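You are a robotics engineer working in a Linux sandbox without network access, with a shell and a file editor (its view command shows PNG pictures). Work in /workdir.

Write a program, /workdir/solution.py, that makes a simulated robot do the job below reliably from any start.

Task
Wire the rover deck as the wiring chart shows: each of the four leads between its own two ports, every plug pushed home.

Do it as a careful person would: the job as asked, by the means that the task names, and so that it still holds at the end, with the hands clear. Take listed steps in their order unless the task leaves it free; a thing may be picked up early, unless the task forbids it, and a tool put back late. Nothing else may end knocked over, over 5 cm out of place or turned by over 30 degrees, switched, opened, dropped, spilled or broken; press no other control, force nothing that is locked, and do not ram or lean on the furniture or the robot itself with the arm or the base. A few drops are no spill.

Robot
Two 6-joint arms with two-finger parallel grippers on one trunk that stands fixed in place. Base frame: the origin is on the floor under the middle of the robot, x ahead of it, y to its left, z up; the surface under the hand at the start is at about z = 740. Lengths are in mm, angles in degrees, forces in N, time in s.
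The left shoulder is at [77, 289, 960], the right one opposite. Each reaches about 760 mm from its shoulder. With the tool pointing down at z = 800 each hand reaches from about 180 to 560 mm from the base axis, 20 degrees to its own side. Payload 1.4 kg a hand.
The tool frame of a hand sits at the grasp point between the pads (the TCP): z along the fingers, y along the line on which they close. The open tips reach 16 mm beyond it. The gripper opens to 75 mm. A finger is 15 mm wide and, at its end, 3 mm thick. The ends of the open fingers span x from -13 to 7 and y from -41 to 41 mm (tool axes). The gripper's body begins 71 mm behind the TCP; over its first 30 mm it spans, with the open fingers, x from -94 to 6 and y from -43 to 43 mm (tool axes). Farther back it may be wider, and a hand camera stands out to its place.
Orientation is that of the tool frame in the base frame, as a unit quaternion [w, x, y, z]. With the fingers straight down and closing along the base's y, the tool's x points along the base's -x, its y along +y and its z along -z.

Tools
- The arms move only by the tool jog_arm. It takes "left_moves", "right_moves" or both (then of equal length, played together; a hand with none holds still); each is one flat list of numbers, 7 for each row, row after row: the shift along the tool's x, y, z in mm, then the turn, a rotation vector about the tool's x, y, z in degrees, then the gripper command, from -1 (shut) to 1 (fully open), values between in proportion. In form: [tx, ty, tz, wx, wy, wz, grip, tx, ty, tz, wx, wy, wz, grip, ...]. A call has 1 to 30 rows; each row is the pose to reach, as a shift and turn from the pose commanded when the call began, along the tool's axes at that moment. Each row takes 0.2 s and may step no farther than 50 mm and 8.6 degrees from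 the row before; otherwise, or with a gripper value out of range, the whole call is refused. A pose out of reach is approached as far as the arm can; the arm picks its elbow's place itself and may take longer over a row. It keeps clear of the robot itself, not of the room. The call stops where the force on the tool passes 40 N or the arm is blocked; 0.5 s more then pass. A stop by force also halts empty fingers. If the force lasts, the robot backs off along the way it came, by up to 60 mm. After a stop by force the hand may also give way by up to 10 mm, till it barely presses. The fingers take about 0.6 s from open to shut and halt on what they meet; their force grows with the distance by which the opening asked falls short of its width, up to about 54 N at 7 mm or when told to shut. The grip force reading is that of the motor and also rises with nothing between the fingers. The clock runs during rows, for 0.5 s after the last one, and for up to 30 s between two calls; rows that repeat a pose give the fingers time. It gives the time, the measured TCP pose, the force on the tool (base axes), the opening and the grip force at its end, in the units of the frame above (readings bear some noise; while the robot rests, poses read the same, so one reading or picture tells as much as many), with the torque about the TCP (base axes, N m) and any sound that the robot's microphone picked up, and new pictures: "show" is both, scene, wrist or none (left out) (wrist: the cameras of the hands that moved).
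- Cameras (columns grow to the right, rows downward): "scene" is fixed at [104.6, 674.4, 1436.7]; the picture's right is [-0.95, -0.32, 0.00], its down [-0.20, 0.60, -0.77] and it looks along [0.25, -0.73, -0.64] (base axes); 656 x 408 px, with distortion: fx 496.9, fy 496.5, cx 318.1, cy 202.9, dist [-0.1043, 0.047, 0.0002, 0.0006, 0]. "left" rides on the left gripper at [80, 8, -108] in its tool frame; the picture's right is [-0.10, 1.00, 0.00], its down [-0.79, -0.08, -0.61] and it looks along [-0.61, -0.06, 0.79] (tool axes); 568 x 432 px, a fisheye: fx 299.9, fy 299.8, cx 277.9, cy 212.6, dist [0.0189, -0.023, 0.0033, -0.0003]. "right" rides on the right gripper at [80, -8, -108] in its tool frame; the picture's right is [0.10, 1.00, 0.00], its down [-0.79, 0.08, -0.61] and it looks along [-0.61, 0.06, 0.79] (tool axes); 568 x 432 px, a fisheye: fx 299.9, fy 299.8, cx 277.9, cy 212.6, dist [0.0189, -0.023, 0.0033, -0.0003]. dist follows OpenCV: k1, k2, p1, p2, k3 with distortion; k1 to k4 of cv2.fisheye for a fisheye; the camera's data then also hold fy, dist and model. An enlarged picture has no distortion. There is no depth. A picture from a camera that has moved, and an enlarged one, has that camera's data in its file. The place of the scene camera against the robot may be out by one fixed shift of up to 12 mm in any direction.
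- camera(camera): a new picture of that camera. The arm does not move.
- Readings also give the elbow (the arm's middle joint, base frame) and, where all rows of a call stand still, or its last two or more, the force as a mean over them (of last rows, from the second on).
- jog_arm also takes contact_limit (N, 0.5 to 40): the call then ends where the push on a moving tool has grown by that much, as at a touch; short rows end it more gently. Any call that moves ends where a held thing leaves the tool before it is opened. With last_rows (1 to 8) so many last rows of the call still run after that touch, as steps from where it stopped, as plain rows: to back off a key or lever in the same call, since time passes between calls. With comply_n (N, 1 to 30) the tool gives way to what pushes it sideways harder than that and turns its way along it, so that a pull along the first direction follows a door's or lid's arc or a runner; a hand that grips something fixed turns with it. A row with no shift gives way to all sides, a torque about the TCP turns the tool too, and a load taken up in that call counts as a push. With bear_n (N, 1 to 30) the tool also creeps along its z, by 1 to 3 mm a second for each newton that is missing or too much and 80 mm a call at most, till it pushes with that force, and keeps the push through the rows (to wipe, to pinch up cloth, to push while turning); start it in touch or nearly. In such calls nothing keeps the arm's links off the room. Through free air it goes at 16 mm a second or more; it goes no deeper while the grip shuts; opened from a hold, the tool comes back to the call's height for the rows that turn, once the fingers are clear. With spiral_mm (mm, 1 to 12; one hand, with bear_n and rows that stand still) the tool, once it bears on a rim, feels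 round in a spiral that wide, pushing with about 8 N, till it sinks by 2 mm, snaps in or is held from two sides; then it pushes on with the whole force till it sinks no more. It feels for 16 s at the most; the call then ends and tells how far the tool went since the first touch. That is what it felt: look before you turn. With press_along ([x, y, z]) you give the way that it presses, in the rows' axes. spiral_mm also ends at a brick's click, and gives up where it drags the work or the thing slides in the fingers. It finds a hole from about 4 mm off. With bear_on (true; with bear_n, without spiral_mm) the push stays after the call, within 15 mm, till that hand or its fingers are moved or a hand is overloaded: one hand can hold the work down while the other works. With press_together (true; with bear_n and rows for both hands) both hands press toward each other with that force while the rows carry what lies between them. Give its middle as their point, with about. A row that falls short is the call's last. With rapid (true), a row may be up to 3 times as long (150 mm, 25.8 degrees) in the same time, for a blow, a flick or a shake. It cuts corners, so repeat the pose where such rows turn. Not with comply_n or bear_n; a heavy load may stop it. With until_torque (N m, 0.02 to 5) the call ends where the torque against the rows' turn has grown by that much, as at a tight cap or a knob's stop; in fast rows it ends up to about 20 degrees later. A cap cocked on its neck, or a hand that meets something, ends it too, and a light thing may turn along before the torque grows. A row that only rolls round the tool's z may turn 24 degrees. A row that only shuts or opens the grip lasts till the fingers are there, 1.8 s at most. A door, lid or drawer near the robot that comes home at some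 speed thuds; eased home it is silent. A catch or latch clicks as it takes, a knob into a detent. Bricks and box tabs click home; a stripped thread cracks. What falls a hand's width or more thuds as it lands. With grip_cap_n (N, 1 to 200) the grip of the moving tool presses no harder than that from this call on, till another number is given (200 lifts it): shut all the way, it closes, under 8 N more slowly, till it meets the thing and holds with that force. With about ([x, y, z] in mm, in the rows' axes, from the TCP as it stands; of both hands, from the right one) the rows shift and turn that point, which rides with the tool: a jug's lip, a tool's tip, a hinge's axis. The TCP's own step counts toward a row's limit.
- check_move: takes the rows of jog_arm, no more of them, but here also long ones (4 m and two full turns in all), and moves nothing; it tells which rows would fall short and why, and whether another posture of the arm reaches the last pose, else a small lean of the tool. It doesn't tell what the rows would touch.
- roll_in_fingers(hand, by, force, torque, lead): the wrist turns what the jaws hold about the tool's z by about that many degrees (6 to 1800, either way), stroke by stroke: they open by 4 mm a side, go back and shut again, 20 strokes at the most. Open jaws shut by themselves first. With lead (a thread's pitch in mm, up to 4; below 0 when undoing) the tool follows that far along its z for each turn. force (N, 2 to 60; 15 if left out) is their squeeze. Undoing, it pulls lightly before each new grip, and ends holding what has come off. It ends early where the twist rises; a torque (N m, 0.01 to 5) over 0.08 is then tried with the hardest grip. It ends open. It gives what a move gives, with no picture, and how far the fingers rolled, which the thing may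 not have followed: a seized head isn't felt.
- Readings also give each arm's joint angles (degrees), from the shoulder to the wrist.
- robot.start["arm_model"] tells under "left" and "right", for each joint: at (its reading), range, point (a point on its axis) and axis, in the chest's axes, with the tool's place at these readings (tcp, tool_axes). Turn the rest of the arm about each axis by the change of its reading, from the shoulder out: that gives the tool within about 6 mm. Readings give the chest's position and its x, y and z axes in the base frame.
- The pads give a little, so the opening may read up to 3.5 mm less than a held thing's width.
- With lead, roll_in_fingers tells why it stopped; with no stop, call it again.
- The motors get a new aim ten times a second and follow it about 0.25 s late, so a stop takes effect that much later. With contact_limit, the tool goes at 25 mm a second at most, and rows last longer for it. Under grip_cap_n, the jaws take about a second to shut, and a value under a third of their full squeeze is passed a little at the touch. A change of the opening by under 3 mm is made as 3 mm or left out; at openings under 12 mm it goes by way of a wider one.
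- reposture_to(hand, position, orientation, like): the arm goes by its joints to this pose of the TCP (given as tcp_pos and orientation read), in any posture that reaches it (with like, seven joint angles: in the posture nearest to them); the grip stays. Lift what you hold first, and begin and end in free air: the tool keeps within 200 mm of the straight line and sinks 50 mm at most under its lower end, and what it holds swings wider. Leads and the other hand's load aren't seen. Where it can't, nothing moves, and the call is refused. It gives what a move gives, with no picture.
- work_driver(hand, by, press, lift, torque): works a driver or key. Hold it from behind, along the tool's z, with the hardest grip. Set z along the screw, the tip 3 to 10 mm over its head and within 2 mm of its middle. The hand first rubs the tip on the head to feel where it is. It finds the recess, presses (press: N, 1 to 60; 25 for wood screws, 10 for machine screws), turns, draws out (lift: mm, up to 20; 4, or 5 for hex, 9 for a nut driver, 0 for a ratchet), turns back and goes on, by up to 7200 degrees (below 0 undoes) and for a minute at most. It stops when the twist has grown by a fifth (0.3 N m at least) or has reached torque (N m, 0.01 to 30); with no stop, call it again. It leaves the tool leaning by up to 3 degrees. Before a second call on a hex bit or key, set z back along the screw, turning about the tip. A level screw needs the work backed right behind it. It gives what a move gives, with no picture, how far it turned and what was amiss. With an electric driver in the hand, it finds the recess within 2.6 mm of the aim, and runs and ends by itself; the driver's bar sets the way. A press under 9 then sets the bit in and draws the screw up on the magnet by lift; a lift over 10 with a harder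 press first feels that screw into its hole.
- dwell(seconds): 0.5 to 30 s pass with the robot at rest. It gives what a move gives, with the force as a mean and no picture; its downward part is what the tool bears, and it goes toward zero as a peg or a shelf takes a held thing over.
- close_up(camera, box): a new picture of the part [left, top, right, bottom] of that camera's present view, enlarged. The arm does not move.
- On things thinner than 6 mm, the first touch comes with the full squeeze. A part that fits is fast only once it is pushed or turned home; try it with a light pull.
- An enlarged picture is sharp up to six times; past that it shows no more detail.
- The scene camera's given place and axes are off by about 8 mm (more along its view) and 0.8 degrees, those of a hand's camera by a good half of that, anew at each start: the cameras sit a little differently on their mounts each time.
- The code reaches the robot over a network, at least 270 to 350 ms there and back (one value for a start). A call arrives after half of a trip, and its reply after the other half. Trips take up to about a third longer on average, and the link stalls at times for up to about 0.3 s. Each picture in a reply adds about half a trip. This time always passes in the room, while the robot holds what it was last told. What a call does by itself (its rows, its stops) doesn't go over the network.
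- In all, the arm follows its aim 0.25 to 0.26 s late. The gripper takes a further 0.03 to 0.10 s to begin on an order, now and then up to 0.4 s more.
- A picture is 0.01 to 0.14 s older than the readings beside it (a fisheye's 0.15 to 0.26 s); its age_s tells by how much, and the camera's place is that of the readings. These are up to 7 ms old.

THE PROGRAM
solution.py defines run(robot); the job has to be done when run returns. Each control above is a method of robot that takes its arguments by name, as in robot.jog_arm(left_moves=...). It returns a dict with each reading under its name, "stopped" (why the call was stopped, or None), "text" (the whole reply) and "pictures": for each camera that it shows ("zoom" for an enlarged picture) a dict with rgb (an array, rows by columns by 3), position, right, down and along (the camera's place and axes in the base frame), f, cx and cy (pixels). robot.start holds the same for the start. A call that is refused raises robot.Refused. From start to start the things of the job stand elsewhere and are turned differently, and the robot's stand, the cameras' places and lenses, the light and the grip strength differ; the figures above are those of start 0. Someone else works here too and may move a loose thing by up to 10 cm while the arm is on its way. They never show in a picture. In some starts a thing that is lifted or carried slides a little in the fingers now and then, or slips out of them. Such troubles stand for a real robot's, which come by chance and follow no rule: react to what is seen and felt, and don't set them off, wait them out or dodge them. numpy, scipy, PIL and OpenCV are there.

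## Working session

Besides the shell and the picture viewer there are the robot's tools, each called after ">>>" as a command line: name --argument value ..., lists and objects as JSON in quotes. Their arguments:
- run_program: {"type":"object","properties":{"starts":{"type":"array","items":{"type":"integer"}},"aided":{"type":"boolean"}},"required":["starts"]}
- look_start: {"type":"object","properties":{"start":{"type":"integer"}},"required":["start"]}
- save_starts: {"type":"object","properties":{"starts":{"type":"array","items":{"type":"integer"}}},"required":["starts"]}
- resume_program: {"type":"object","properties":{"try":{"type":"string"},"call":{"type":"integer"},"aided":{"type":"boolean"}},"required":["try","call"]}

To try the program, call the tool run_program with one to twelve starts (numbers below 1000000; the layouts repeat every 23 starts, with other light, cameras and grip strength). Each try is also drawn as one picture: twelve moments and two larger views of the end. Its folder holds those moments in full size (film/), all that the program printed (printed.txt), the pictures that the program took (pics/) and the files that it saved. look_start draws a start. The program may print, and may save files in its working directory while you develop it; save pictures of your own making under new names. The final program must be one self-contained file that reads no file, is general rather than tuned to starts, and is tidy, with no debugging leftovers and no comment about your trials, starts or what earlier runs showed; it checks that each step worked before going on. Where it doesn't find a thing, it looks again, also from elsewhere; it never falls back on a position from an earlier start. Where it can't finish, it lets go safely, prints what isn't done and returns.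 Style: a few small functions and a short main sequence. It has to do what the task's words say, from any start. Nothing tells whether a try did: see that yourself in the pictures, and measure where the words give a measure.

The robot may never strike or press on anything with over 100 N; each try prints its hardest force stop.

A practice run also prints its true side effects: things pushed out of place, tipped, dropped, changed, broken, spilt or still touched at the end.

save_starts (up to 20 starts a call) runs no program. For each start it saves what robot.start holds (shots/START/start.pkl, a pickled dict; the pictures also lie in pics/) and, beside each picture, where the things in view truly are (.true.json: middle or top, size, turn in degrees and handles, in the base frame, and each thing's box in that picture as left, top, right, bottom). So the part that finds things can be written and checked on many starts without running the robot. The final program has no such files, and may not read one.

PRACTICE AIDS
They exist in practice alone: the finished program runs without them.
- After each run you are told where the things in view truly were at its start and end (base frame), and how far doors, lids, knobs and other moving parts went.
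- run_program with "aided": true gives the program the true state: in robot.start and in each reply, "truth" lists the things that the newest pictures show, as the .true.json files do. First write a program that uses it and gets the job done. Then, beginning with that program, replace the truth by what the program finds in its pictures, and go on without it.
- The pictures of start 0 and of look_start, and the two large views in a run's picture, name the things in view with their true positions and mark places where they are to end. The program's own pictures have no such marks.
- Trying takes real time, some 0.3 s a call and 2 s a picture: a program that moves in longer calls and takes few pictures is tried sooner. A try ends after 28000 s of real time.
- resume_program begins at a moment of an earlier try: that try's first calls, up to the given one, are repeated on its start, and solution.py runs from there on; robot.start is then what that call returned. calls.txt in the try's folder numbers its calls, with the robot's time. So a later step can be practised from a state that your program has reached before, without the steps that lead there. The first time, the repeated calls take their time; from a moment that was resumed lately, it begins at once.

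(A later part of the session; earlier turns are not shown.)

View /workdir/v/m.png

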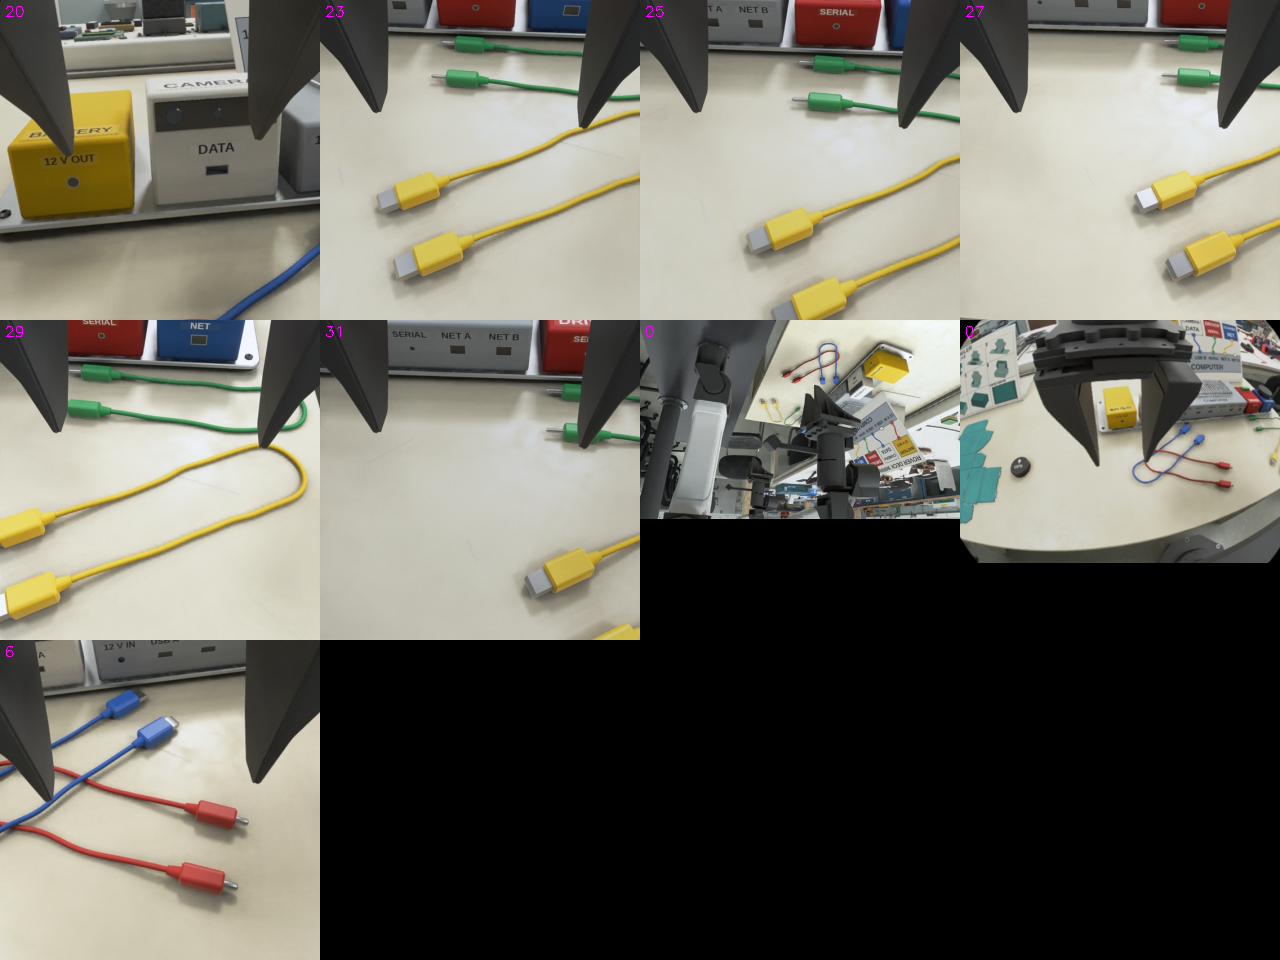

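```bash
cd /workdir && wc -l src/*.py && cat src/a_base.py src/c_arm.py src/d_setup.py
```

```text
  113 src/a_base.py
  130 src/b_deck.py
  201 src/c_arm.py
  141 src/d_setup.py
  154 src/e_plug.py
  221 src/f_plan.py
  296 src/g_work.py
   46 src/z_dev.py
 1302 total
"""Wires the rover deck: four leads, eight plugs.

All places are in the deck's frame (mm, degrees): x into the port face, y to the left along it,
z up from the table. Each arm learns its own errors against that frame by reading the port labels.
A plug's frame sits in the front of its body, x along the nose: pushed home, it is its port's frame.
"""
import re
from contextlib import contextmanager, suppress
from functools import lru_cache
from itertools import islice, product

import cv2
import numpy as np
from numpy.linalg import inv, norm
from scipy.optimize import least_squares
from scipy.spatial.transform import Rotation


class Trouble(Exception):
    """A step did not work."""


# ---------------------------------------------------------------- poses and pictures

def pose(shift=(0, 0, 0), turn=(0, 0, 0)):
    T = np.eye(4)
    T[:3, :3] = cv2.Rodrigues(np.radians(np.array(turn, float)))[0]
    T[:3, 3] = shift
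    return T


def frame(origin, axes):
    T = pose(origin)
    T[:3, :3] = Rotation.from_matrix(np.transpose(axes)).as_matrix()
    return T


def parts(T):
    """Shift and rotation vector of a pose, as six numbers."""
    return np.r_[T[:3, 3], Rotation.from_matrix(T[:3, :3]).as_rotvec(degrees=True)]


def gap(A, B):
    """Shift and turn from pose A to pose B, in the outer axes."""
    return np.r_[B[:3, 3] - A[:3, 3], parts(B @ inv(A))[3:]]


def nudged(T, step):
    """Pose T shifted, and turned about its own origin, in the outer axes."""
    moved = pose(turn=step[3:]) @ T
    moved[:3, 3] = T[:3, 3] + step[:3]
    return moved


def apply(T, points):
    return np.asarray(points, float) @ T[:3, :3].T + T[:3, 3]


def hand_pose(place, heading, tilt):
    """Fingers pointing down, tilted forward by tilt toward the heading."""
    return pose(place, (0, 0, heading)) @ pose(turn=(0, 180 - tilt, 0))


class View:
    """A picture with its lens; camera is where it was taken from, as well as is known."""

    def __init__(self, picture):
        self.rgb = np.asarray(picture["rgb"], np.float32)
        self.camera = frame(picture["position"], [picture[k] for k in ("right", "down", "along")])
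        self.f = np.array([picture["f"], picture.get("fy", picture["f"])])
        self.centre = np.array([picture["cx"], picture["cy"]])
        self.fisheye = picture["dist"] if picture.get("model") == "fisheye" else None

    def project(self, points, camera=None):
        p = apply(inv(self.camera if camera is None else camera), points)
        if self.fisheye is None:
            return p[..., :2] / np.maximum(p[..., 2:], 1) * self.f + self.centre
        off = norm(p[..., :2], axis=-1, keepdims=True) + 1e-9
        angle = np.minimum(np.arctan2(off, p[..., 2:]), 1.5)
        bent = angle * np.polyval([*self.fisheye[::-1], 1], angle ** 2)
        return p[..., :2] / off * bent * self.f + self.centre

    def ray(self, pixel):
        """Direction of a close-up's pixel, in the camera's axes."""
        return np.r_[(pixel - self.centre) / self.f, 1]

    def shows(self, point, margin=10):
        pixel = self.project(point)
        return (pixel > margin).all() and (pixel < np.array(self.rgb.shape[1::-1]) - margin).all()

    def colours(self, points):
        """The colours seen toward a grid of points."""
        return self.sample(self.project(points))

    def sample(self, pixels):
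        return cv2.remap(self.rgb, pixels.astype(np.float32), None, cv2.INTER_LINEAR, borderValue=(150,) * 3)


def grid(origin, across, down, width, height):
    """Points of a flat picture, width by height, about its middle."""
    u, v = np.meshgrid(np.arange(width) - (width - 1) / 2, np.arange(height) - (height - 1) / 2)
    return np.asarray(origin) + u[..., None] * np.asarray(across) + v[..., None] * np.asarray(down)


def peak(scores):
    """Best score of a template match, and its offset from the middle."""
    _, best, _, (x, y) = cv2.minMaxLoc(scores)
    if not (0 < x < scores.shape[1] - 1 and 0 < y < scores.shape[0] - 1):
        return 0, np.zeros(2)
    fine = [(a - c) / (2 * (a - 2 * b + c) - 1e-9) for a, b, c in (scores[y, x - 1:x + 2], scores[y - 1:y + 2, x])]
    return best, np.array([x, y]) + fine - (np.array(scores.shape[::-1]) - 1) / 2


# ---------------------------------------------------------------- the arms

JOINTS = [0, 1, 3, 4, 5, 6]
FINGERTIPS = pose((6, 0, 16))                             # the point between their rear corners, from the TCP
FINGER_SPAN = 77                                          # between the middles of the open tips
STIFFNESS = np.radians([80, 80, 80, 10, 10, 10])          # N m per degree that a joint trails its aim
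FRICTION = np.array([0.25, 0.6, 0.5, 0.45, 0.35, 0.4])     # degrees that it trails when running free
RUN_UP = np.array([0.7, 0.6, 0.6, 0.9, 0.8, 0.8])
# How far the arm's errors may go: base shift, joint offsets, sag of three joints, hand shift and turn.
ERROR_SIZES = np.r_[60, 60, 10, 15, [2] * 5, [1] * 3, [1] * 3, [0.4] * 3]


class Arm:
    """One arm. Its poses are those of the fingertips, in the deck's frame."""

    stops = 0       # a stop of either arm makes the robot forget the commanded pose of both

    def __init__(self, robot, side):
        self.robot, self.side, self.outward = robot, side, 1 if side == "left" else -1
        model, chest = robot.start["arm_model"][side], np.array(robot.start["chest position"])
        self.zero, self.limits = np.array(model["at"])[JOINTS], np.array(model["range"])[JOINTS].T
        self.pivots, self.axes = np.array(model["point"])[JOINTS] + chest, np.array(model["axis"])[JOINTS]
        self.home = frame(model["tcp"] + chest, model["tool_axes"])
        self.lens = View(robot.start["pictures"][side])
        self.mount = inv(self.home) @ self.lens.camera
        self.eye = inv(FINGERTIPS) @ self.mount
        self.base, self.errors, self.sightings = pose((0, 0, -TABLE)), np.zeros(len(ERROR_SIZES)), []
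        self.q = self.aim = self.zero
        self.rest = self.angles(hand_pose((270, 340 * self.outward, 190), 0, 0))
        self.opening, self.anchored, self.snapped = 75, None, False
        self.read(robot.start)

    def chain(self, q):
        """The TCP in the robot's frame, and each joint's effect on it per degree."""
        T, pivots, axes = np.eye(4), [], []
        for pivot, axis, angle in zip(self.pivots, self.axes, q - self.zero):
            pivots.append(apply(T, pivot))
            axes.append(T[:3, :3] @ axis)
            turn = pose(turn=axis * angle)
            turn[:3, 3] = pivot - turn[:3, :3] @ pivot
            T = T @ turn
        T = T @ self.home
        return T, np.hstack([np.radians(np.cross(axes, T[:3, 3] - pivots)), axes]).T

    def unchain(self, tcp, q):
        """The joint angles near q for a TCP, or None."""
        weight = np.array([1, 1, 1, 3, 3, 3])
        for _ in range(40):
            T, effect = self.chain(q)
            miss, effect = gap(T, tcp) * weight, effect * weight[:, None]
            if norm(miss) < 0.02:
                return q
            step = np.linalg.solve(effect.T @ effect + 0.02 * np.eye(6), effect.T @ miss)
            q = np.clip(q + step * min(1, 20 / np.abs(step).max()), *self.limits)
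        return None

    def flaws(self, q, errors):
        """What the errors add before the joints, to them, and after them."""
        sag = np.r_[0, errors[9:12] * self.chain(q)[1][2, 1:4] / 5, 0, 0]
        return pose(errors[:3]) @ self.base, errors[3:9] + sag, FINGERTIPS @ pose(errors[12:15], errors[15:])

    def place(self, q, errors=None):
        before, offsets, after = self.flaws(q, self.errors if errors is None else errors)
        return before @ self.chain(q + offsets)[0] @ after

    def angles(self, T, near=None):
        """The joint readings at which the hand truly stands at T, or None."""
        q = self.q if near is None else near
        for _ in range(2):
            before, offsets, after = self.flaws(q, self.errors)
            q = self.unchain(inv(before) @ T @ inv(after), q + offsets)
            if q is None:
                return None
            q = q - offsets
        return q

    @property
    def hand(self):
        return self.place(self.q)

    def learn(self, view):
        """Refits the arm's errors with one more registered view, which counts the most."""
        self.sightings.append((view.q, view.camera @ inv(self.eye)))

        def misses(errors):
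            off = [gap(self.place(q, errors), seen) / [0.7, 1, 0.6, 0.15, 0.3, 0.2] for q, seen in self.sightings]
            return np.r_[np.ravel(off), 2 * off[-1], errors / ERROR_SIZES]

        self.errors = least_squares(misses, self.errors, x_scale=ERROR_SIZES, max_nfev=6).x

    def read(self, reply):
        tcp = pose(reply[self.side + "_tcp_pos"])
        tcp[:3, :3] = Rotation.from_quat(np.roll(reply[self.side + "_orientation"], -1)).as_matrix()
        rough = np.array(reply[self.side + "_joint angles"])[JOINTS]
        exact = self.unchain(tcp, rough)
        self.q = rough if exact is None else exact
        self.width = reply[self.side + "_grip_width"]
        self.force = np.array(reply[self.side + "_contact_force"])

    def ask(self, control, **arguments):
        try:
            return getattr(self.robot, control)(**arguments)
        except self.robot.Refused as refusal:
            self.halt(refusal)

    def halt(self, reason):
        self.aim, Arm.stops = self.q, Arm.stops + 1
        raise Trouble(f"the {self.side} arm halted: {reason}")

    def play(self, goals, rapid=False):
        """Sends joint aims, one a row, or more rows where a step is too long for one."""
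        aims = [self.aim]
        for goal in goals:
            step = gap(self.chain(aims[-1])[0], self.chain(goal)[0]) / (3 if rapid else 1)
            aims += list(np.linspace(aims[-1], goal, int(max(norm(step[:3]) / 46, norm(step[3:]) / 8.2)) + 2)[1:])
        for first in range(1, len(aims), 30):
            origin, rows = inv(self.chain(self.aim)[0]), []
            for self.aim in aims[first:first + 30]:
                rows += [*parts(origin @ self.chain(self.aim)[0]), self.opening / 37.5 - 1]
            reply = self.ask("jog_arm", **{self.side + "_moves": [float(x) for x in rows]}, rapid=rapid)
            self.read(reply)
            for sound in re.findall("snap|pop", reply["text"].partition("heard:")[2].partition("\n")[0]):
                self.snapped = sound == "snap"
            if reply["stopped"]:
                self.halt(reply["stopped"])

    def anchor(self):
        """In free air: makes the robot's commanded pose the aim again, as rows count from it."""
        if self.anchored != Arm.stops:
            tcp = self.chain(self.aim)[0]
            turn = np.roll(Rotation.from_matrix(tcp[:3, :3]).as_quat(), 1)
            self.read(self.ask("reposture_to", hand=self.side, position=tcp[:3, 3].tolist(),
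                               orientation=turn.tolist(), like=np.insert(self.aim, 2, 0).tolist()))
            self.anchored = Arm.stops

    def glide(self, goals, pace=35):
        """Runs the aim through joint angles, pace mm a row at most."""
        aims, last = [], self.aim
        for goal in goals:
            step = gap(self.chain(last)[0], self.chain(goal)[0])
            rows = int(max(norm(step[:3]) / pace, np.abs(goal - last).max() / 5, norm(step[3:]) / 7)) + 1
            aims += list(np.linspace(last, goal, rows + 1)[1:])
            last = goal
        self.play(aims)

    def go(self, *goals, pace=35):
        """Moves the hand through poses, in straight lines where the joints allow."""
        path, T = [self.q], self.hand
        for goal in goals:
            end = self.reach(goal, path[-1])
            step = gap(T, goal)
            count = int(max(norm(step[:3]) / pace, np.abs(end - path[-1]).max() / 6)) + 1
            for share, q in zip(np.linspace(0, 1, count + 1)[1:], np.linspace(path[-1], end, count + 1)[1:]):
                between = self.place(q)
                between[:3, 3] = T[:3, 3] + share * step[:3]
                straight = self.angles(between, q)
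                path.append(q if straight is None else straight)
            T = goal
        self.glide([q + FRICTION * np.clip((q - last) / 0.2, -1, 1) for last, q in zip(path, path[1:])], pace * 1.3)

    def approach(self, start, near, end, pace=8):
        """Moves through three close poses so that each joint ends on a known side of its friction."""
        start, near, end = (self.reach(T) for T in (start, near, end))
        way = np.where(end > start, 1, -1)
        start = near - way * np.maximum(way * (near - start), RUN_UP)
        self.glide([start - way * FRICTION, start - way * FRICTION, near + way * FRICTION, end + way * FRICTION], pace)

    def pressing(self, point, force):
        """How far the aims must lie beyond the joints for a point of the hand to press with a force."""
        levers = [apply(self.place(self.q + step) - self.place(self.q - step), point) for step in np.eye(6) / 2]
        return np.degrees(np.dot(levers, force)) / 1000 / STIFFNESS

    def reach(self, T, near=None):
        for seed in (near, self.rest):
            q = self.angles(T, seed)
            if q is not None:
                return q
        raise Trouble(f"the {self.side} arm can't reach that far")

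    def grip(self, opening):
        self.opening = opening
        self.play([self.aim] * 2)

    def seen(self, picture):
        view = View(picture)
        q = self.unchain(view.camera @ inv(self.mount), self.q)
        view.q = self.q if q is None else q
        view.camera = self.place(view.q) @ self.eye
        return view

    def look(self):
        return self.seen(self.ask("camera", camera=self.side)["pictures"][self.side])

    def zoom(self, point, half):
        """A close-up of half pixels to each side of a point."""
        size = np.array(self.lens.rgb.shape[1::-1])
        middle = np.clip(self.lens.project(point, self.hand @ self.eye), half, size - half)
        box = [int(x) for x in (*(middle - half), *(middle + half))]
        return self.seen(self.ask("close_up", camera=self.side, box=box)["pictures"]["zoom"])


# ---------------------------------------------------------------- getting the bearings

HUES = {"red": 0, "yellow": 47, "green": 138, "blue": 220}
HUE_RANGES = {"red": 16, "yellow": 16, "green": 30, "blue": 20}


def coloured(rgb, colour, least=0.4, leeway=0):
    """Where a picture has a lead's colour, with at least that saturation."""
    hue, saturation, value = cv2.split(cv2.cvtColor(rgb, cv2.COLOR_RGB2HSV))
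    near = np.abs((hue - HUES[colour] + 180) % 360 - 180) < HUE_RANGES[colour] + leeway
    return near & (saturation > (0.4 + 0.45 * least if colour == "yellow" else least)) & (saturation * value > 12)


def thick_blobs(mask, width):
    """Pixel lists (x, y) of the parts of a mask that are at least width pixels thick, largest first."""
    disc = cv2.getStructuringElement(cv2.MORPH_ELLIPSE, (width, width))
    count, labels = cv2.connectedComponents(cv2.morphologyEx(mask.astype(np.uint8), cv2.MORPH_OPEN, disc))
    return sorted((np.argwhere(labels == i)[:, ::-1] for i in range(1, count)), key=len, reverse=True)


def rough_deck(view, robot_frame):
    """The deck's pose before the robot, from the battery, driver and scanner, or None."""
    points = grid((540, 0, 35), (0, -2, 0), (-2, 0, 0), 500, 130)
    rgb, seen, known = view.colours(apply(robot_frame, points)), [], []
    for colour, y in (("yellow", 262), ("red", -172), ("blue", -259)):
        for blob in thick_blobs(coloured(rgb, colour), 15)[:1]:
            spots = points[blob[:, 1], blob[:, 0]]
            front = spots[spots[:, 0] < spots[:, 0].min() + 50]
            seen.append(complex(front[:, 0].min() + 20, front[:, 1].mean()))
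            known.append(complex(0, y))
    if len(seen) < 2:
        return None
    seen, known = np.array(seen), np.array(known)
    turn = np.angle(np.vdot(known - known.mean(), seen - seen.mean())) if np.ptp(known.imag) > 200 else 0
    origin = seen.mean() - known.mean() * np.exp(1j * turn)
    return pose((origin.real, origin.imag, 0), (0, 0, np.degrees(turn)))


def first_fix(view):
    """Registers a view whose distance from the deck is little known."""
    guess, tried = view.camera, []
    for scale in (1, 0.94, 1.06, 0.88, 1.13, 0.82, 1.2):
        view.camera = nudged(guess, np.r_[(scale - 1) * (guess[:3, 3] - [0, 0, LABEL_HEIGHT]), 0, 0, 0])
        tried.append((len(match_marks(view, False, 45)[0]), view.camera))
    for _, view.camera in sorted(tried, key=lambda t: -t[0])[:3]:
        if register(view, 42, 14):
            return True
    return False


def fingertips(view, eye):
    """The point between the open fingertips in the camera's axes, or None."""
    tips = inv(eye)
    across = tips[:3, 1]
    down = np.cross(across, tips[:3, 3])
    down *= np.sign(down @ tips[:3, 2]) / norm(down)
    view.camera, rays = np.eye(4), []
    for side in (1, -1):
        points = grid(tips[:3, 3] + side * FINGER_SPAN / 2 * across, across / 10, down / 10, 260, 260)
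        rgb = cv2.GaussianBlur(view.colours(points), (0, 0), 1.2)
        value = rgb.max(2)
        dark = (value < np.percentile(value, [3, 70]).mean()) & (np.ptp(rgb, axis=2) < 30)
        blobs = [blob for blob in thick_blobs(dark, 9) if blob[:, 1].min() == 0]
        if not blobs:
            return None
        end = blobs[0][blobs[0][:, 1] > blobs[0][:, 1].max() - 8]
        if end[:, 1].max() > 250 or np.ptp(end[:, 0]) > 45:
            return None
        rays.append(points[end[:, 1].max(), round(end[:, 0].mean())])
    ranges, miss = np.linalg.lstsq(np.transpose([rays[0], -rays[1]]), across * FINGER_SPAN, rcond=None)[:2]
    return ranges @ rays / 2 if miss[0] < 4 else None


def raised(T, height):
    return pose((0, 0, height)) @ T


def travel(arm, goal, height):
    """Goes to the goal with the fingertips that high on the way, or as high as the arm gets them."""
    arm.anchor()
    way = []
    for end in (arm.hand, goal):
        above = (raised(end, up) for up in np.arange(height - end[2, 3], 5, -10))
        way += islice((T for T in above if arm.angles(T) is not None), 1)
    arm.go(*way, goal)


def park(arm):
    """Lifts the hand and takes it out to its own side."""
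    if np.abs(arm.q - arm.rest).max() > 3:
        travel(arm, arm.place(arm.rest), 110)


def find_fingers(arm):
    """Measures where the camera sits against the fingertips, with the bare table behind them."""
    brightest, last = 0, None
    arm.anchor()
    for x, y in ((280, 150), (300, 110), (270, 70), (290, 190), (310, 50), (260, 120)):
        arm.go(hand_pose((x, y * arm.outward, 130), 0, 0))
        view = arm.zoom(arm.hand[:3, 3], 112)
        view.rgb = brightest = np.maximum(view.rgb, brightest)
        tips = fingertips(view, arm.eye)
        if tips is not None and last is not None and norm(tips - last) < 0.7:
            arm.eye = pose(-apply(arm.eye, tips)) @ arm.eye
            return
        last = tips
    raise Trouble(f"the {arm.side} camera doesn't show the fingertips")


def find_deck(arm):
    """Finds the deck and from then on takes its frame as the arm's."""
    robot_frame = arm.base
    for x, y, z in ((330, 60, 170), (300, 0, 150), (350, 130, 190), (280, 80, 210)):
        arm.go(arm.base @ inv(robot_frame) @ hand_pose((x, y * arm.outward, z), 0, 22))
        deck = rough_deck(arm.look(), arm.base @ inv(robot_frame))
        if deck is None:
            continue
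        arm.base = inv(deck) @ robot_frame
        arm.go(hand_pose((-140, 20 * arm.outward, 125), 0, 28))
        view = arm.zoom((0, 0, LABEL_HEIGHT), 100)
        if first_fix(view):
            arm.learn(view)
            return
    raise Trouble(f"the {arm.side} camera doesn't show the deck")


def get_bearings(arm):
    """Learns the arm's errors from views of the labels in several postures."""
    find_fingers(arm)
    find_deck(arm)
    for x, y, z, heading, tilt in ((-70, 20, 90, 0, 35), (-80, 70, 85, -45, 25), (-110, 110, 110, 35, 20),
                                   (-60, 210, 80, 0, 35)):
        goal = hand_pose((x, y * arm.outward, z), heading * arm.outward, tilt)
        if arm.angles(goal) is not None:
            arm.go(goal)
            view = arm.zoom((0, goal[1, 3] - x * np.tan(np.radians(heading * arm.outward)) / 2, LABEL_HEIGHT), 120)
            if register(view, 14, 14):
                arm.learn(view)
    park(arm)
```

```bash
cd /workdir && cat src/f_plan.py
```

```text
# ---------------------------------------------------------------- finding plugs and choosing a grip

# The wiring chart. colour: (left port, right port)
LEADS = {
    "red": ("BATTERY: 12 V OUT", "COMPUTER: 12 V IN"),
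    "blue": ("CAMERA: DATA", "COMPUTER: USB B"),
    "green": ("COMPUTER: SERIAL", "DRIVER: SERIAL"),
    "yellow": ("COMPUTER: NET A", "SCANNER: NET"),
}
COLOURS = {port: colour for colour, ports in LEADS.items() for port in ports}
EDGE = -250         # of the table, toward the robot
TABLETOP = grid((-175, 0, 6), (0, -1, 0), (-1, 0, 0), 860, 370)
# Where a hand looks at the table from: (x, outward y, outward heading)
LOOKOUTS = ((-150, 230, 0), (-150, 20, -50), (-200, 320, -40), (-110, 120, 30), (-220, 60, 0))
# How a hand looks down on a plug: (its tilt, how far its camera stays behind the plug)
OVERHEAD = ((-15, 0), (-5, 25), (5, 50), (15, 75), (25, 110), (33, 140), (40, 180))
# What stands on the deck: (front, middle y, half width, top)
BLOCKS = [(-6, 0, 320, 14), (0, 0, 305, 62), (0, 175, 42, 83), (6, -259, 45, 82), (30, 0, 120, 75)]


def take_turn(arms, arm):
    """Gets the other arm out of this one's way."""
    park(arms[arm is arms[0]])
    return arm


def nearest_first(arms, y):
    return sorted(arms, key=lambda arm: -arm.outward * (y - arm.base[1, 3]))


def in_reach(arm, hand, above=60):
    """Whether the arm reaches a pose, and the way to it from above, with room to spare in its joints."""
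    q = arm.angles(hand, arm.rest)
    if q is None or np.any((q < arm.limits[0] + 4) | (q > arm.limits[1] - 4)) or q[2] > 158:
        return False
    return arm.angles(raised(hand, above), q) is not None


def seen_on(view, colour, port, point):
    """Whether a point is seen in line with the plug in a port."""
    corners = np.vstack(plug_shape(colour)) * [1.1, 1.3, 1.3]
    hull = cv2.convexHull(view.project(apply(port_pose(port), corners)).astype(np.float32))
    return cv2.pointPolygonTest(hull, tuple(map(float, view.project(point))), False) >= 0


def add_plugs(arm, view, colour, plugs, wired):
    """Adds the loose plugs of a colour that a view shows."""
    for blob in thick_blobs(coloured(view.colours(TABLETOP), colour), 9)[:6]:
        spot, known = TABLETOP[blob[:, 1], blob[:, 0]].mean(0), [apply(plug, MIDDLE) for plug in plugs]
        if (len(plugs) == len(free_ports(colour, wired)) or not 60 < len(blob) < 2500 or spot[0] > -3
                or any(norm(spot - other) < 16 for other in known)
                or any(seen_on(view, colour, port, spot) for port in LEADS[colour] if port in wired)):
            continue
        close = arm.zoom(spot, 30)
        plug = sight_plug(close, colour, [lying(colour, spot, heading) for heading in range(0, 360, 15)], 12)
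        if plug is None: log('candidate', colour, spot, len(blob))  # DEV
        if plug is not None:
            sight = apply(plug, MIDDLE) - close.camera[:3, 3]
            plug[:3, 3] += sight * (PLUGS[colour][1] / 2 - apply(plug, MIDDLE)[2]) / sight[2]
            if all(norm(apply(plug, MIDDLE) - other) > 11 for other in known):
                plugs.append(plug)


def free_ports(colour, wired):
    return [port for port in LEADS[colour] if port not in wired]


def find_plugs(arms, colours, wired):
    """The loose plugs of these colours, and the points of the table that leads cover."""
    plugs, clutter = {colour: [] for colour in colours}, []
    order = nearest_first(arms, np.mean([PORTS[port][0] for colour in colours for port in LEADS[colour]]))
    for lookouts, arm in product((LOOKOUTS[:2], LOOKOUTS[2:]), order):
        for x, y, heading in lookouts:
            hand = hand_pose((x, y * arm.outward, 170), heading * arm.outward, 0)
            if not in_reach(arm, hand, 0):
                continue
            travel(take_turn(arms, arm), hand, 110)
            view = arm.look()
            clutter += [TABLETOP[coloured(view.colours(TABLETOP), colour)][::5] for colour in PLUGS]
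            for colour in colours:
                add_plugs(arm, view, colour, plugs[colour], wired)
            if all(len(plugs[colour]) == len(free_ports(colour, wired)) for colour in colours):
                return plugs, np.vstack(clutter)
    return plugs, np.vstack(clutter)


def tried_on(plug, tried):
    """The grips that were tried on a plug where it still lies."""
    return [grip for place, grip in tried if norm(gap(place, plug)[:3]) < 12]


def jobs(plugs, wired, tried):
    """(colour, plug, port), from the deck outward, with the port that keeps each lead uncrossed."""
    loose = [(colour, plug) for colour in plugs for plug in plugs[colour]]
    for colour, plug in sorted(loose, key=lambda job: (len(tried_on(job[1], tried)) // 2, -job[1][0, 3])):
        on_right = any(apply(inv(plug), apply(other, MIDDLE))[1] > 1 for other in plugs[colour])
        yield colour, plug, free_ports(colour, wired)[-1 if on_right else 0]


def look_down(arms, colour, plug):
    """Looks at a plug from straight above. Gives its pose, and the points round it that other things cover."""
    middle = apply(plug, MIDDLE)
    for (tilt, behind), arm, heading in product(OVERHEAD, nearest_first(arms, middle[1]), (0, -45, -90, 45)):
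        hand = hand_pose((0, 0, 95), heading * arm.outward, tilt)
        hand[:2, 3] = middle[:2] - (hand @ arm.eye)[:2, 3] + hand[:2, 0] * behind
        if in_reach(arm, hand, 0):
            break
    else:
        raise Trouble(f"no camera gets over the {colour} plug")
    arm.opening = 75
    travel(take_turn(arms, arm), hand, 100)
    view = arm.zoom(middle, 75)
    plug = sight_again(view, colour, plug, 20)
    around = grid((-20, 0, 0), (1, 0, 0), (0, 1, 0), 80, 50)
    rgb = view.colours(apply(level(plug), around))
    beside = np.abs(around[..., 1]) > 2.5 + np.where(around[..., 0] > -BODY - 3, PLUGS[colour][0] / 2, 4)
    covered = np.any([coloured(rgb, other) & (beside | (other != colour)) for other in PLUGS], axis=0)
    return plug, apply(level(plug), around[covered])


def is_clear(hand, opening, wired, margin):
    """Whether the fingers and the camera keep off the deck and off the plugs in it."""
    fingers = [(-front * (10 + 1.07 * up), side * (opening / 2 + thick * (3 + 0.3 * up)), -up)
               for up in range(0, 88, 2) for front in (0, 0.5, 1) for side in (1, -1) for thick in (0, 1)]
    box = np.array(list(product((-1, -0.5, 0, 0.5, 1), repeat=3)))
    body, camera = box * [50, 43, 15] + [-50, 0, -102], box * [24, 31, 24] + [74, 0, -124]
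    x, y, z = apply(hand, np.vstack([fingers, body, camera])).T
    hits = [(x > front - margin) & (np.abs(y - middle) < half + margin) & (z < top + margin) for front, middle, half, top in BLOCKS]
    hits += [(x > -45 - margin) & (np.abs(y - PORTS[port][0]) < 9 + margin) & (np.abs(z - PORT_HEIGHT) < 7 + margin)
             for port in wired]
    return not np.any(hits)


def can_push(grip, port, wired, margin):
    hand = port_pose(port) @ inv(grip.held)
    return is_clear(hand, PLUGS[grip.colour][0], set(wired) - {port}, margin) and in_reach(grip.arm, hand)


class Grip:
    """A way to take a plug, with the fingertips back mm behind its front. hand is in the plug's frame.

    The hand may lean and stand askew to keep off the deck: the plug comes straight as the fingers close.
    """

    def __init__(self, arm, colour, tilt, back=21, spare=18, lean=0, skew=0, backward=False):
        width, height, _ = PLUGS[colour]
        self.arm, self.colour, self.back, self.on_body = arm, colour, back, back < BODY + 8
        self.opening = (width if self.on_body else CORD) + max(spare, 8 + 0.42 * abs(skew))
        pads = pose((7 - back, 0, (1 if self.on_body else -1) - height / 2 + width * abs(lean) / 115))
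        straight = hand_pose((7 if backward else -7, 0, 0), 180 * backward, tilt)
        self.hand = pads @ pose(turn=(0, 0, skew)) @ pose(turn=(lean, 0, 0)) @ straight
        self.held = inv(pads @ straight)

    def is_free(self, hand, wired):
        return all(is_clear(raised(hand, z), self.opening, wired, 3) for z in (0, 15, 30)) and in_reach(self.arm, hand)

    def covers(self, plug, points):
        """How many of the points lie between the open fingers."""
        x, y, _ = apply(inv(plug), points).T
        return np.sum((np.abs(x + self.back - 6) < 9) & (np.abs(y) < self.opening / 2 + 2))


def ways_in(arms, colour, port, wired, roll=0):
    """(cost, grip) of the grips that can push a plug into this port, the best first."""
    ways = []
    for tilt, back, (far, arm) in product((33, 38, 29, 24), (21, 25), enumerate(nearest_first(arms, PORTS[port][0]))):
        if can_push(Grip(arm, colour, tilt, back), port, wired, 2.5):
            ways += [(abs(tilt - 33) / 2 + far + back - 21 + (18 - spare) / 4 + abs(lean) / 3 + abs(skew) / 4,
                      Grip(arm, colour, tilt, back, spare, roll + lean, skew))
                     for spare, lean, skew in product((18, 10), (0, -10, 10), range(-24, 25, 12))]
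    return sorted(ways, key=lambda way: way[0])


def ways_over(arms, colour, roll):
    """(cost, grip) of the grips that only move a plug, by its body or by its cord."""
    holds = [*product((20, 33, 0), (19, 9, 30), (False, True)), (33, 47, False), (10, 45, True)]
    return [(25 + abs(tilt - 20) / 10 + abs(back - 19) / 3 + abs(lean - roll) / 2 + 8 * backward,
             Grip(arm, colour, tilt, back, 11, lean, 0, backward))
            for arm, (tilt, back, backward), lean in product(arms, holds, range(-30, 31, 10))]


def free_spots(colour, plug, others, wired, clutter):
    """Poses for a plug on the table, the best first: near, clear of leads, and of its other end as that is dragged."""
    here, spots = apply(plug, MIDDLE), []
    anchors = [apply(port_pose(port), (-37, 0, 0)) for port in LEADS[colour] if port in wired]
    clutter = clutter[norm(clutter - here, axis=1) > 20]
    for x, y, heading in product(range(-190, -70, 20), range(-250, 251, 25), range(-75, 76, 25)):
        shift = np.array([x, y, here[2]]) - here
        if 40 < norm(shift) < 260:
            spot, ahead = lying(colour, (x, y), heading), plug[:3, 0] * (plug[:3, 0] @ shift)
            dragged = [apply(other, MIDDLE) + move for other in others for move in (shift, shift / 2, ahead, ahead / 2)]
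            things = np.vstack([clutter, *dragged])
            room = min(norm(things - apply(spot, (along, 0, 0)), axis=1).min(initial=99) for along in (5, -18))
            taut = max([norm(apply(spot, (-37, 0, 0)) - anchor) - 230 for anchor in anchors] + [0])
            over_edge = max([EDGE + 25 - point[0] for point in dragged] + [0])
            turn = norm(gap(level(plug), spot)[3:])
            spots.append((norm(shift) + 15 * max(0, 25 - room) + 5 * (taut + over_edge) + turn, spot))
    return [spot for _, spot in sorted(spots, key=lambda s: s[0])]


def choose_grip(arms, colour, plug, port, wired, cover, spots, failed):
    """(cost, grip, port, spot). No port if the grip only gets the plug to the spot, a better place to take it from."""
    def cost(price, grip, goal):
        repeats = sum((other.arm, other.back) == (grip.arm, grip.back) for other in failed if other)
        covered = grip.covers(level(plug), cover)
        return price + 1.5 * covered + 200 * bool(goal and covered > 30) + 3 * repeats ** 3, grip, goal

    sideways = on_its_side(colour, plug)
    options = [cost(*way, port) for way in ways_in(arms, colour, port, wired, roll_of(plug)) if not sideways]
    options += [cost(*way, None) for way in ways_over(arms, colour, roll_of(plug))]
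    best = [grip for _, grip in ways_in(arms, colour, port, wired)[:4]]
    spots = list(islice((spot for spot in spots if any(grip.is_free(spot @ grip.hand, wired) for grip in best)), 40))
    for price, grip, goal in sorted(options, key=lambda option: option[0]):
        if grip.is_free(level(plug) @ grip.hand, wired):
            for spot, roll in product(spots + [level(plug)] * bool(goal), (52, -52) if sideways else (0,)):
                spot = raised(spot, 5 * sideways) @ pose(turn=(roll, 0, 0))
                if grip.is_free(spot @ inv(grip.held), wired):
                    return price, grip, goal, spot
    raise Trouble(f"no hand gets at the {colour} plug")
```

```bash
cd /workdir && cat src/g_work.py
```

```text
# ---------------------------------------------------------------- handling a plug

CARRY = 62                      # height of the fingertips on the way
# Newtons aimed at, row by row. The harder pushes end in a stop, whose recoil may draw the plug back.
FIRM = (7, 14, 20, 30, 20, 14, 7, 3, 0)
PUSHES = [FIRM] + [(6, 12, 18, 34, top, top, 34, 18, 6, 0) for top in (34, 42, 48, 53, 53)]


def close_on(grip, least, most):
    grip.arm.grip(0)
    grip.arm.snapped = False
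    log('width', grip.arm.width)  # DEV
    if not least < grip.arm.width < most:
        raise Trouble(f"the fingers did not close on the {grip.colour} plug alone")


def pick(grip, plug, exact):
    """Takes a plug off the table; if exact, flat by its sides."""
    arm, width = grip.arm, PLUGS[grip.colour][1 if on_its_side(grip.colour, plug) else 0]
    arm.opening = grip.opening
    travel(arm, raised(level(plug) @ grip.hand, 38), 90)
    plug = sight_again(arm.zoom(apply(plug, MIDDLE), 69), grip.colour, plug, 14)
    log('pick', parts(plug), 'hand', gap(level(plug) @ grip.hand, arm.hand)[:3])  # DEV
    arm.approach(*[raised(level(plug) @ grip.hand, height) for height in (30, 18, 12)])
    with suppress(Trouble):     # from so near, glare can hide its colour
        plug = sight_again(arm.zoom(apply(plug, MIDDLE), 61), grip.colour, plug, 6)
    log('pick', parts(plug), 'hand', gap(level(plug) @ grip.hand, arm.hand)[:3])  # DEV
    arm.approach(*[raised(level(plug) @ grip.hand, height) for height in (17, 7, -0.7)])
    log('down', gap(level(plug) @ grip.hand, arm.hand)[:3], arm.force)  # DEV
    if gap(level(plug) @ grip.hand, arm.hand)[2] > 8 and arm.force[2] > 12:
        raise Trouble(f"something keeps the fingers from the {grip.colour} plug")
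    close_on(grip, width - 2 if grip.on_body else 2, width + (0.3 if exact else 1.8 + abs(roll_of(plug)) / 7))


def lift(arm, crossing):
    """Lifts the hand, and away from the leads that cross its plug so that they slide off."""
    away = (arm.hand[:3, 3] - crossing.mean(0)) * [1, 1, 0] if len(crossing) > 10 else np.zeros(3)
    goals = [pose(far * away / max(norm(away), 1)) @ raised(arm.hand, CARRY - 15) for far in (70, 45, 20, 0)]
    log('lift', len(crossing), away) if len(crossing) else 0  # DEV
    arm.go(raised(arm.hand, 20), next((T for T in goals if T[0, 3] < -70 and in_reach(arm, T, 0)), goals[-1]))


def check_hold(grip, view):
    """Finds the plug's pose in the hand anew."""
    hand = view.camera @ inv(grip.arm.eye)
    kept = fit_plug(view, grip.colour, hand @ grip.held, np.array([0.5, 0.3, 0.3, 1, 0.7, 0.7]), (0.8, 0.5, 0.4))
    moved = fit_plug(view, grip.colour, hand @ grip.held, np.array([2, 1, 2, 2, 5, 1.5]))
    plug, share = moved if moved[1] > kept[1] + 0.1 else kept
    log('held %.2f' % share, parts(inv(plug) @ hand), grip.arm.width)  # DEV
    if share < 0.25 or grip.arm.width < PLUGS[grip.colour][0] - 3:
        raise Trouble(f"the {grip.colour} plug has slipped")
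    grip.held = inv(hand) @ plug


def let_go(grip):
    """Opens the fingers a little and draws them up and away."""
    grip.arm.grip(grip.opening)
    here = grip.arm.hand
    back = pose((-8, 0, 0)) if here[0, 3] > -50 and here[2, 3] > 20 else pose()
    grip.arm.go(back @ raised(here, 25), back @ back @ raised(here, 45))


def lay_down(grip, spot):
    hand = spot @ inv(grip.held)
    travel(grip.arm, raised(hand, 15), CARRY)
    grip.arm.approach(raised(hand, 15), raised(hand, 8), raised(hand, 1.5))


def port_view(arm, port):
    """A close-up of a port with the labels beside it."""
    y = PORTS[port][0]
    return arm.zoom((0, y - np.sign(y) * 35 * (abs(y) > 200), PORT_HEIGHT), 135)


def hover(arm, port, hand):
    """Goes over a pose of the hand at a port, and learns the arm's errors there. Gives the view."""
    for back, up in ((25, 55), (50, 60), (70, 45)):
        goal = pose((-back, 0, up)) @ hand
        travel(arm, goal, 70)
        if norm(gap(goal, arm.hand)[:3]) > 20:
            raise Trouble(f"the {arm.side} hand is held back")
        view = port_view(arm, port)
        if register(view, 9, 7):
            arm.learn(view)
            return view
    raise Trouble(f"the labels at {port} can't be read")


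def at_port(grip, port):
    """Where the held plug is seen to be from its port."""
    view = port_view(grip.arm, port)
    register(view, 5, 4)
    check_hold(grip, view)
    plug = inv(port_pose(port)) @ view.camera @ inv(grip.arm.eye) @ grip.held
    log('at', parts(plug), 'model', gap(port_pose(port), grip.arm.hand @ grip.held)[:3])  # DEV
    return plug


def press(arm, aims, rapid=False):
    """Plays rows that press on a plug; they may well end in a stop."""
    with suppress(Trouble):
        arm.play(aims, rapid)
    log('push', 'snap' * arm.snapped)  # DEV


def enter(grip, aim):
    """Slides the nose lightly down over the hole, wagging, then wiggles it in under a growing push."""
    arm, nose, hand = grip.arm, PLUGS[grip.colour][2], aim @ inv(grip.held)
    arm.approach(*[pose((-nose - room, 0, 2)) @ hand for room in (16, 6, 1.5)])
    ahead, home = (arm.reach(pose((5, 0, 0)) @ arm.hand) - arm.q) / 5, arm.reach(hand)
    forward, left, up = (arm.pressing(apply(grip.held, (nose, 0, 0)), way) for way in np.eye(3))
    wag, bob = np.resize([0, 1, 0, -1], 17), np.resize([1, 0, -1, 0], 17)
    arm.play([arm.aim + ahead * (1.5 + 7 * i / 16) + 0.8 * left * wag[i] for i in range(17)])
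    rows = [arm.aim + 2 * forward] + [arm.aim + 4 * forward + i / 4 * (left * wag[i] + up * bob[i] / 2) for i in range(17)]
    rows += [arm.aim + (home - arm.aim) * min(1, i / 3) + force * forward for i, force in enumerate((8, 13, 18, 18, 18, 13, 8, 3, 0))]
    press(arm, rows)


def push(grip, forces):
    forward = grip.arm.pressing(grip.held[:3, 3], (1, 0, 0))
    press(grip.arm, [grip.arm.aim + forward * force for force in forces], rapid=True)


def push_home(grip, port, pushes):
    """Pushes harder and harder till the plug snaps in. Tells whether its nose has stayed in the hole."""
    while not grip.arm.snapped:
        plug = at_port(grip, port)
        if plug[0, 3] < -8.3 or norm(plug[1:3, 3]) > 3.5:
            return False
        if not pushes:
            break
        push(grip, pushes.pop(0))
    push(grip, FIRM)
    return True


def seat(grip, port, wired):
    """Lines the held plug up with the port that it is near, and pushes it in."""
    arm, nose, pushes = grip.arm, PLUGS[grip.colour][2], list(PUSHES)
    for offset in (0, 0, 0, 2, -2, 0):
        before = grip.held
        arm.approach(*[pose((-nose - room, 0, 0)) @ port_pose(port) @ inv(before) for room in (22, 12, 6)])
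        miss = apply(at_port(grip, port) @ inv(grip.held) @ before, (nose, 0, 0)) + [6, -offset, -0.5]
        if not can_push(grip, port, wired, -1) or inv(grip.held)[2, 3] > 0:
            raise Trouble(f"the {grip.colour} plug sits badly in the fingers")
        enter(grip, pose(-np.clip(miss, -6, 6)) @ port_pose(port))
        if push_home(grip, port, pushes):
            return
    raise Trouble(f"the {grip.colour} plug does not enter {port}")


def plug_in(grip, port, wired):
    """Carries the held plug to its port and seats it."""
    arm = grip.arm
    check_hold(grip, arm.zoom(apply(arm.hand @ grip.held, MIDDLE), 55))
    check_hold(grip, hover(arm, port, port_pose(port) @ inv(grip.held)))
    arm.go(pose((-PLUGS[grip.colour][2] - 25, 0, 8)) @ port_pose(port) @ inv(grip.held))
    seat(grip, port, wired)


def inspect(arms, port, wired):
    """Looks down on a port, and notes in wired where the plug in it is."""
    colour, y = COLOURS[port], PORTS[port][0]
    arm, hand = next((arm, hand) for arm in nearest_first(arms, y) for tilt in (8, 20, 33)
                     for hand in [hand_pose((0, y, 50), 0, tilt)] if in_reach(arm, pose((-25, 0, 55)) @ hand, 20))
    arm.opening = 75
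    view = hover(take_turn(arms, arm), port, hand)
    fits = [fit_plug(view, colour, port_pose(port) @ pose((-out, 0, 0)), np.array([3, 0.6, 0.3, 5, 4, 4]), pivot=(out, 0, 0))
            for out in range(0, PLUGS[colour][2] + 1, 3)]
    plug, share = max(fits, key=lambda fit: fit[1])
    log('inspect', port, '%.2f' % share, gap(port_pose(port), plug))  # DEV
    wired.pop(port, None)
    if share > 0.5:
        wired[port] = plug


@contextmanager
def handling(arms, grip, port, spot, wired):
    """Ends with letting go and a look at the port. After trouble, a plug still held is laid on the spot."""
    arm = grip.arm
    try:
        yield
    except Trouble:
        if arm.opening == 0 and arm.width > 3 and arm.hand[2, 3] > 20:
            arm.go(pose((-25 if arm.hand[0, 3] > -70 else 0, 0, 0)) @ arm.hand)
            lay_down(grip, spot)
        raise
    finally:
        let_go(grip)
        if port:
            inspect(arms, port, wired)


def reseat(arms, port, wired, tried):
    """Takes a plug that is not quite in and presses it home, or else seats it anew."""
    plug, grip = wired[port], ways_in(arms, COLOURS[port], port, wired)[0][1]
    arm, hand, width = take_turn(arms, grip.arm), level(plug) @ grip.hand, PLUGS[grip.colour][0]
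    forces = PUSHES[min(2 * len(tried_on(plug, tried)), len(PUSHES) - 1)]
    tried.append((plug, grip))
    log('RESEAT', port)  # DEV
    arm.opening = grip.opening
    hover(arm, port, hand)
    with handling(arms, grip, port, lying(grip.colour, (-100, plug[1, 3]), 0), wired):
        arm.approach(raised(hand, 30), raised(hand, 12), hand)
        close_on(grip, width - 2, width + 1.8)
        if plug[0, 3] > -3.5:
            push(grip, forces)
            push(grip, FIRM)
        else:
            seat(grip, port, wired)


def next_job(arms, wired, tried):
    """(grip, port, spot, plug, cover) for the next loose plug. A lead is finished before another is begun."""
    colours = [c for c in LEADS if len(free_ports(c, wired)) == 1 and len(tried) < 20] or [c for c in LEADS if free_ports(c, wired)]
    plugs, clutter = find_plugs(arms, colours, wired)
    choices = []
    for colour, rough, port in jobs(plugs, wired, tried):
        if choices and colour != choices[0][1].colour:
            continue
        try:
            plug, cover = look_down(arms, colour, rough)
            spots = free_spots(colour, plug, [other for other in plugs[colour] if other is not rough], wired, clutter)
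            price, grip, port, spot = choose_grip(arms, colour, plug, port, wired, cover, spots, tried_on(plug, tried))
        except Trouble as trouble:
            log('TROUBLE (skip)', trouble)  # DEV
            tried.append((rough, None))
            continue
        log('cover', len(cover), grip.covers(level(plug), cover), price)  # DEV
        choices.append((price, grip, port, spot, plug, cover))
        if price < 20 or len(cover) < 20:
            break
    if not choices:
        raise Trouble("no loose plug can be taken")
    return min(choices, key=lambda choice: choice[0])[1:]


def wire_next(arms, wired, tried):
    """Puts the next plug into its port, or first moves it to a better place."""
    grip, port, spot, plug, cover = next_job(arms, wired, tried)
    arm = take_turn(arms, grip.arm)
    tried.append((plug, grip))
    log('JOB', grip.colour, port or 'over', parts(plug)[[0, 1, 3, 5]], arm.side, grip.back, round(grip.opening), parts(grip.hand)[3:], None if port else parts(spot)[[0, 1, 3, 5]])  # DEV
    with handling(arms, grip, port, spot, wired):
        pick(grip, plug, exact=bool(port))
        if port:
            lift(arm, cover[np.abs(apply(inv(level(plug)), cover)[:, 1]) < 9])
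            plug_in(grip, port, wired)
        else:
            lay_down(grip, spot)


def not_home(wired, tried):
    """The ports whose plugs stand out. A little more is allowed of one that was pressed again."""
    return [port for port, plug in wired.items() if plug[0, 3] < -0.8 - 0.25 * min(3, len(tried_on(plug, tried)))]


def wire_all(arms, wired, tried):
    """Works till a last look along the deck shows every plug home."""
    troubles = 0  # DEV
    for _ in range(40):
        checkpoint(str(_), arms, wired)  # DEV
        try:
            if not_home(wired, tried):
                reseat(arms, not_home(wired, tried)[0], wired, tried)
            elif len(wired) < len(COLOURS):
                wire_next(arms, wired, tried)
            else:
                for port in sorted(COLOURS, key=lambda port: PORTS[port][0]):
                    inspect(arms, port, wired)
                if len(wired) == len(COLOURS) and not not_home(wired, tried):
                    return
        except Trouble as trouble:
            print("Trying again:", trouble)
            log('TROUBLE', trouble)  # DEV
            troubles += 1  # DEV
            if troubles > 9: break  # DEV


def run(robot):
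    arms, wired, tried = [Arm(robot, side) for side in ("left", "right")], {}, []
    try:
        for arm in arms:
            park(arm)
        for arm in arms:
            get_bearings(arm)
            log(arm.errors)  # DEV
        wire_all(arms, wired, tried)
    except Trouble as trouble:
        print("Giving up:", trouble)
    for arm in arms:
        with suppress(Trouble):
            park(arm)
    for port in COLOURS:
        if port not in wired or port in not_home(wired, tried):
            print(f"Not done: no {COLOURS[port]} plug is home in {port}.")
```

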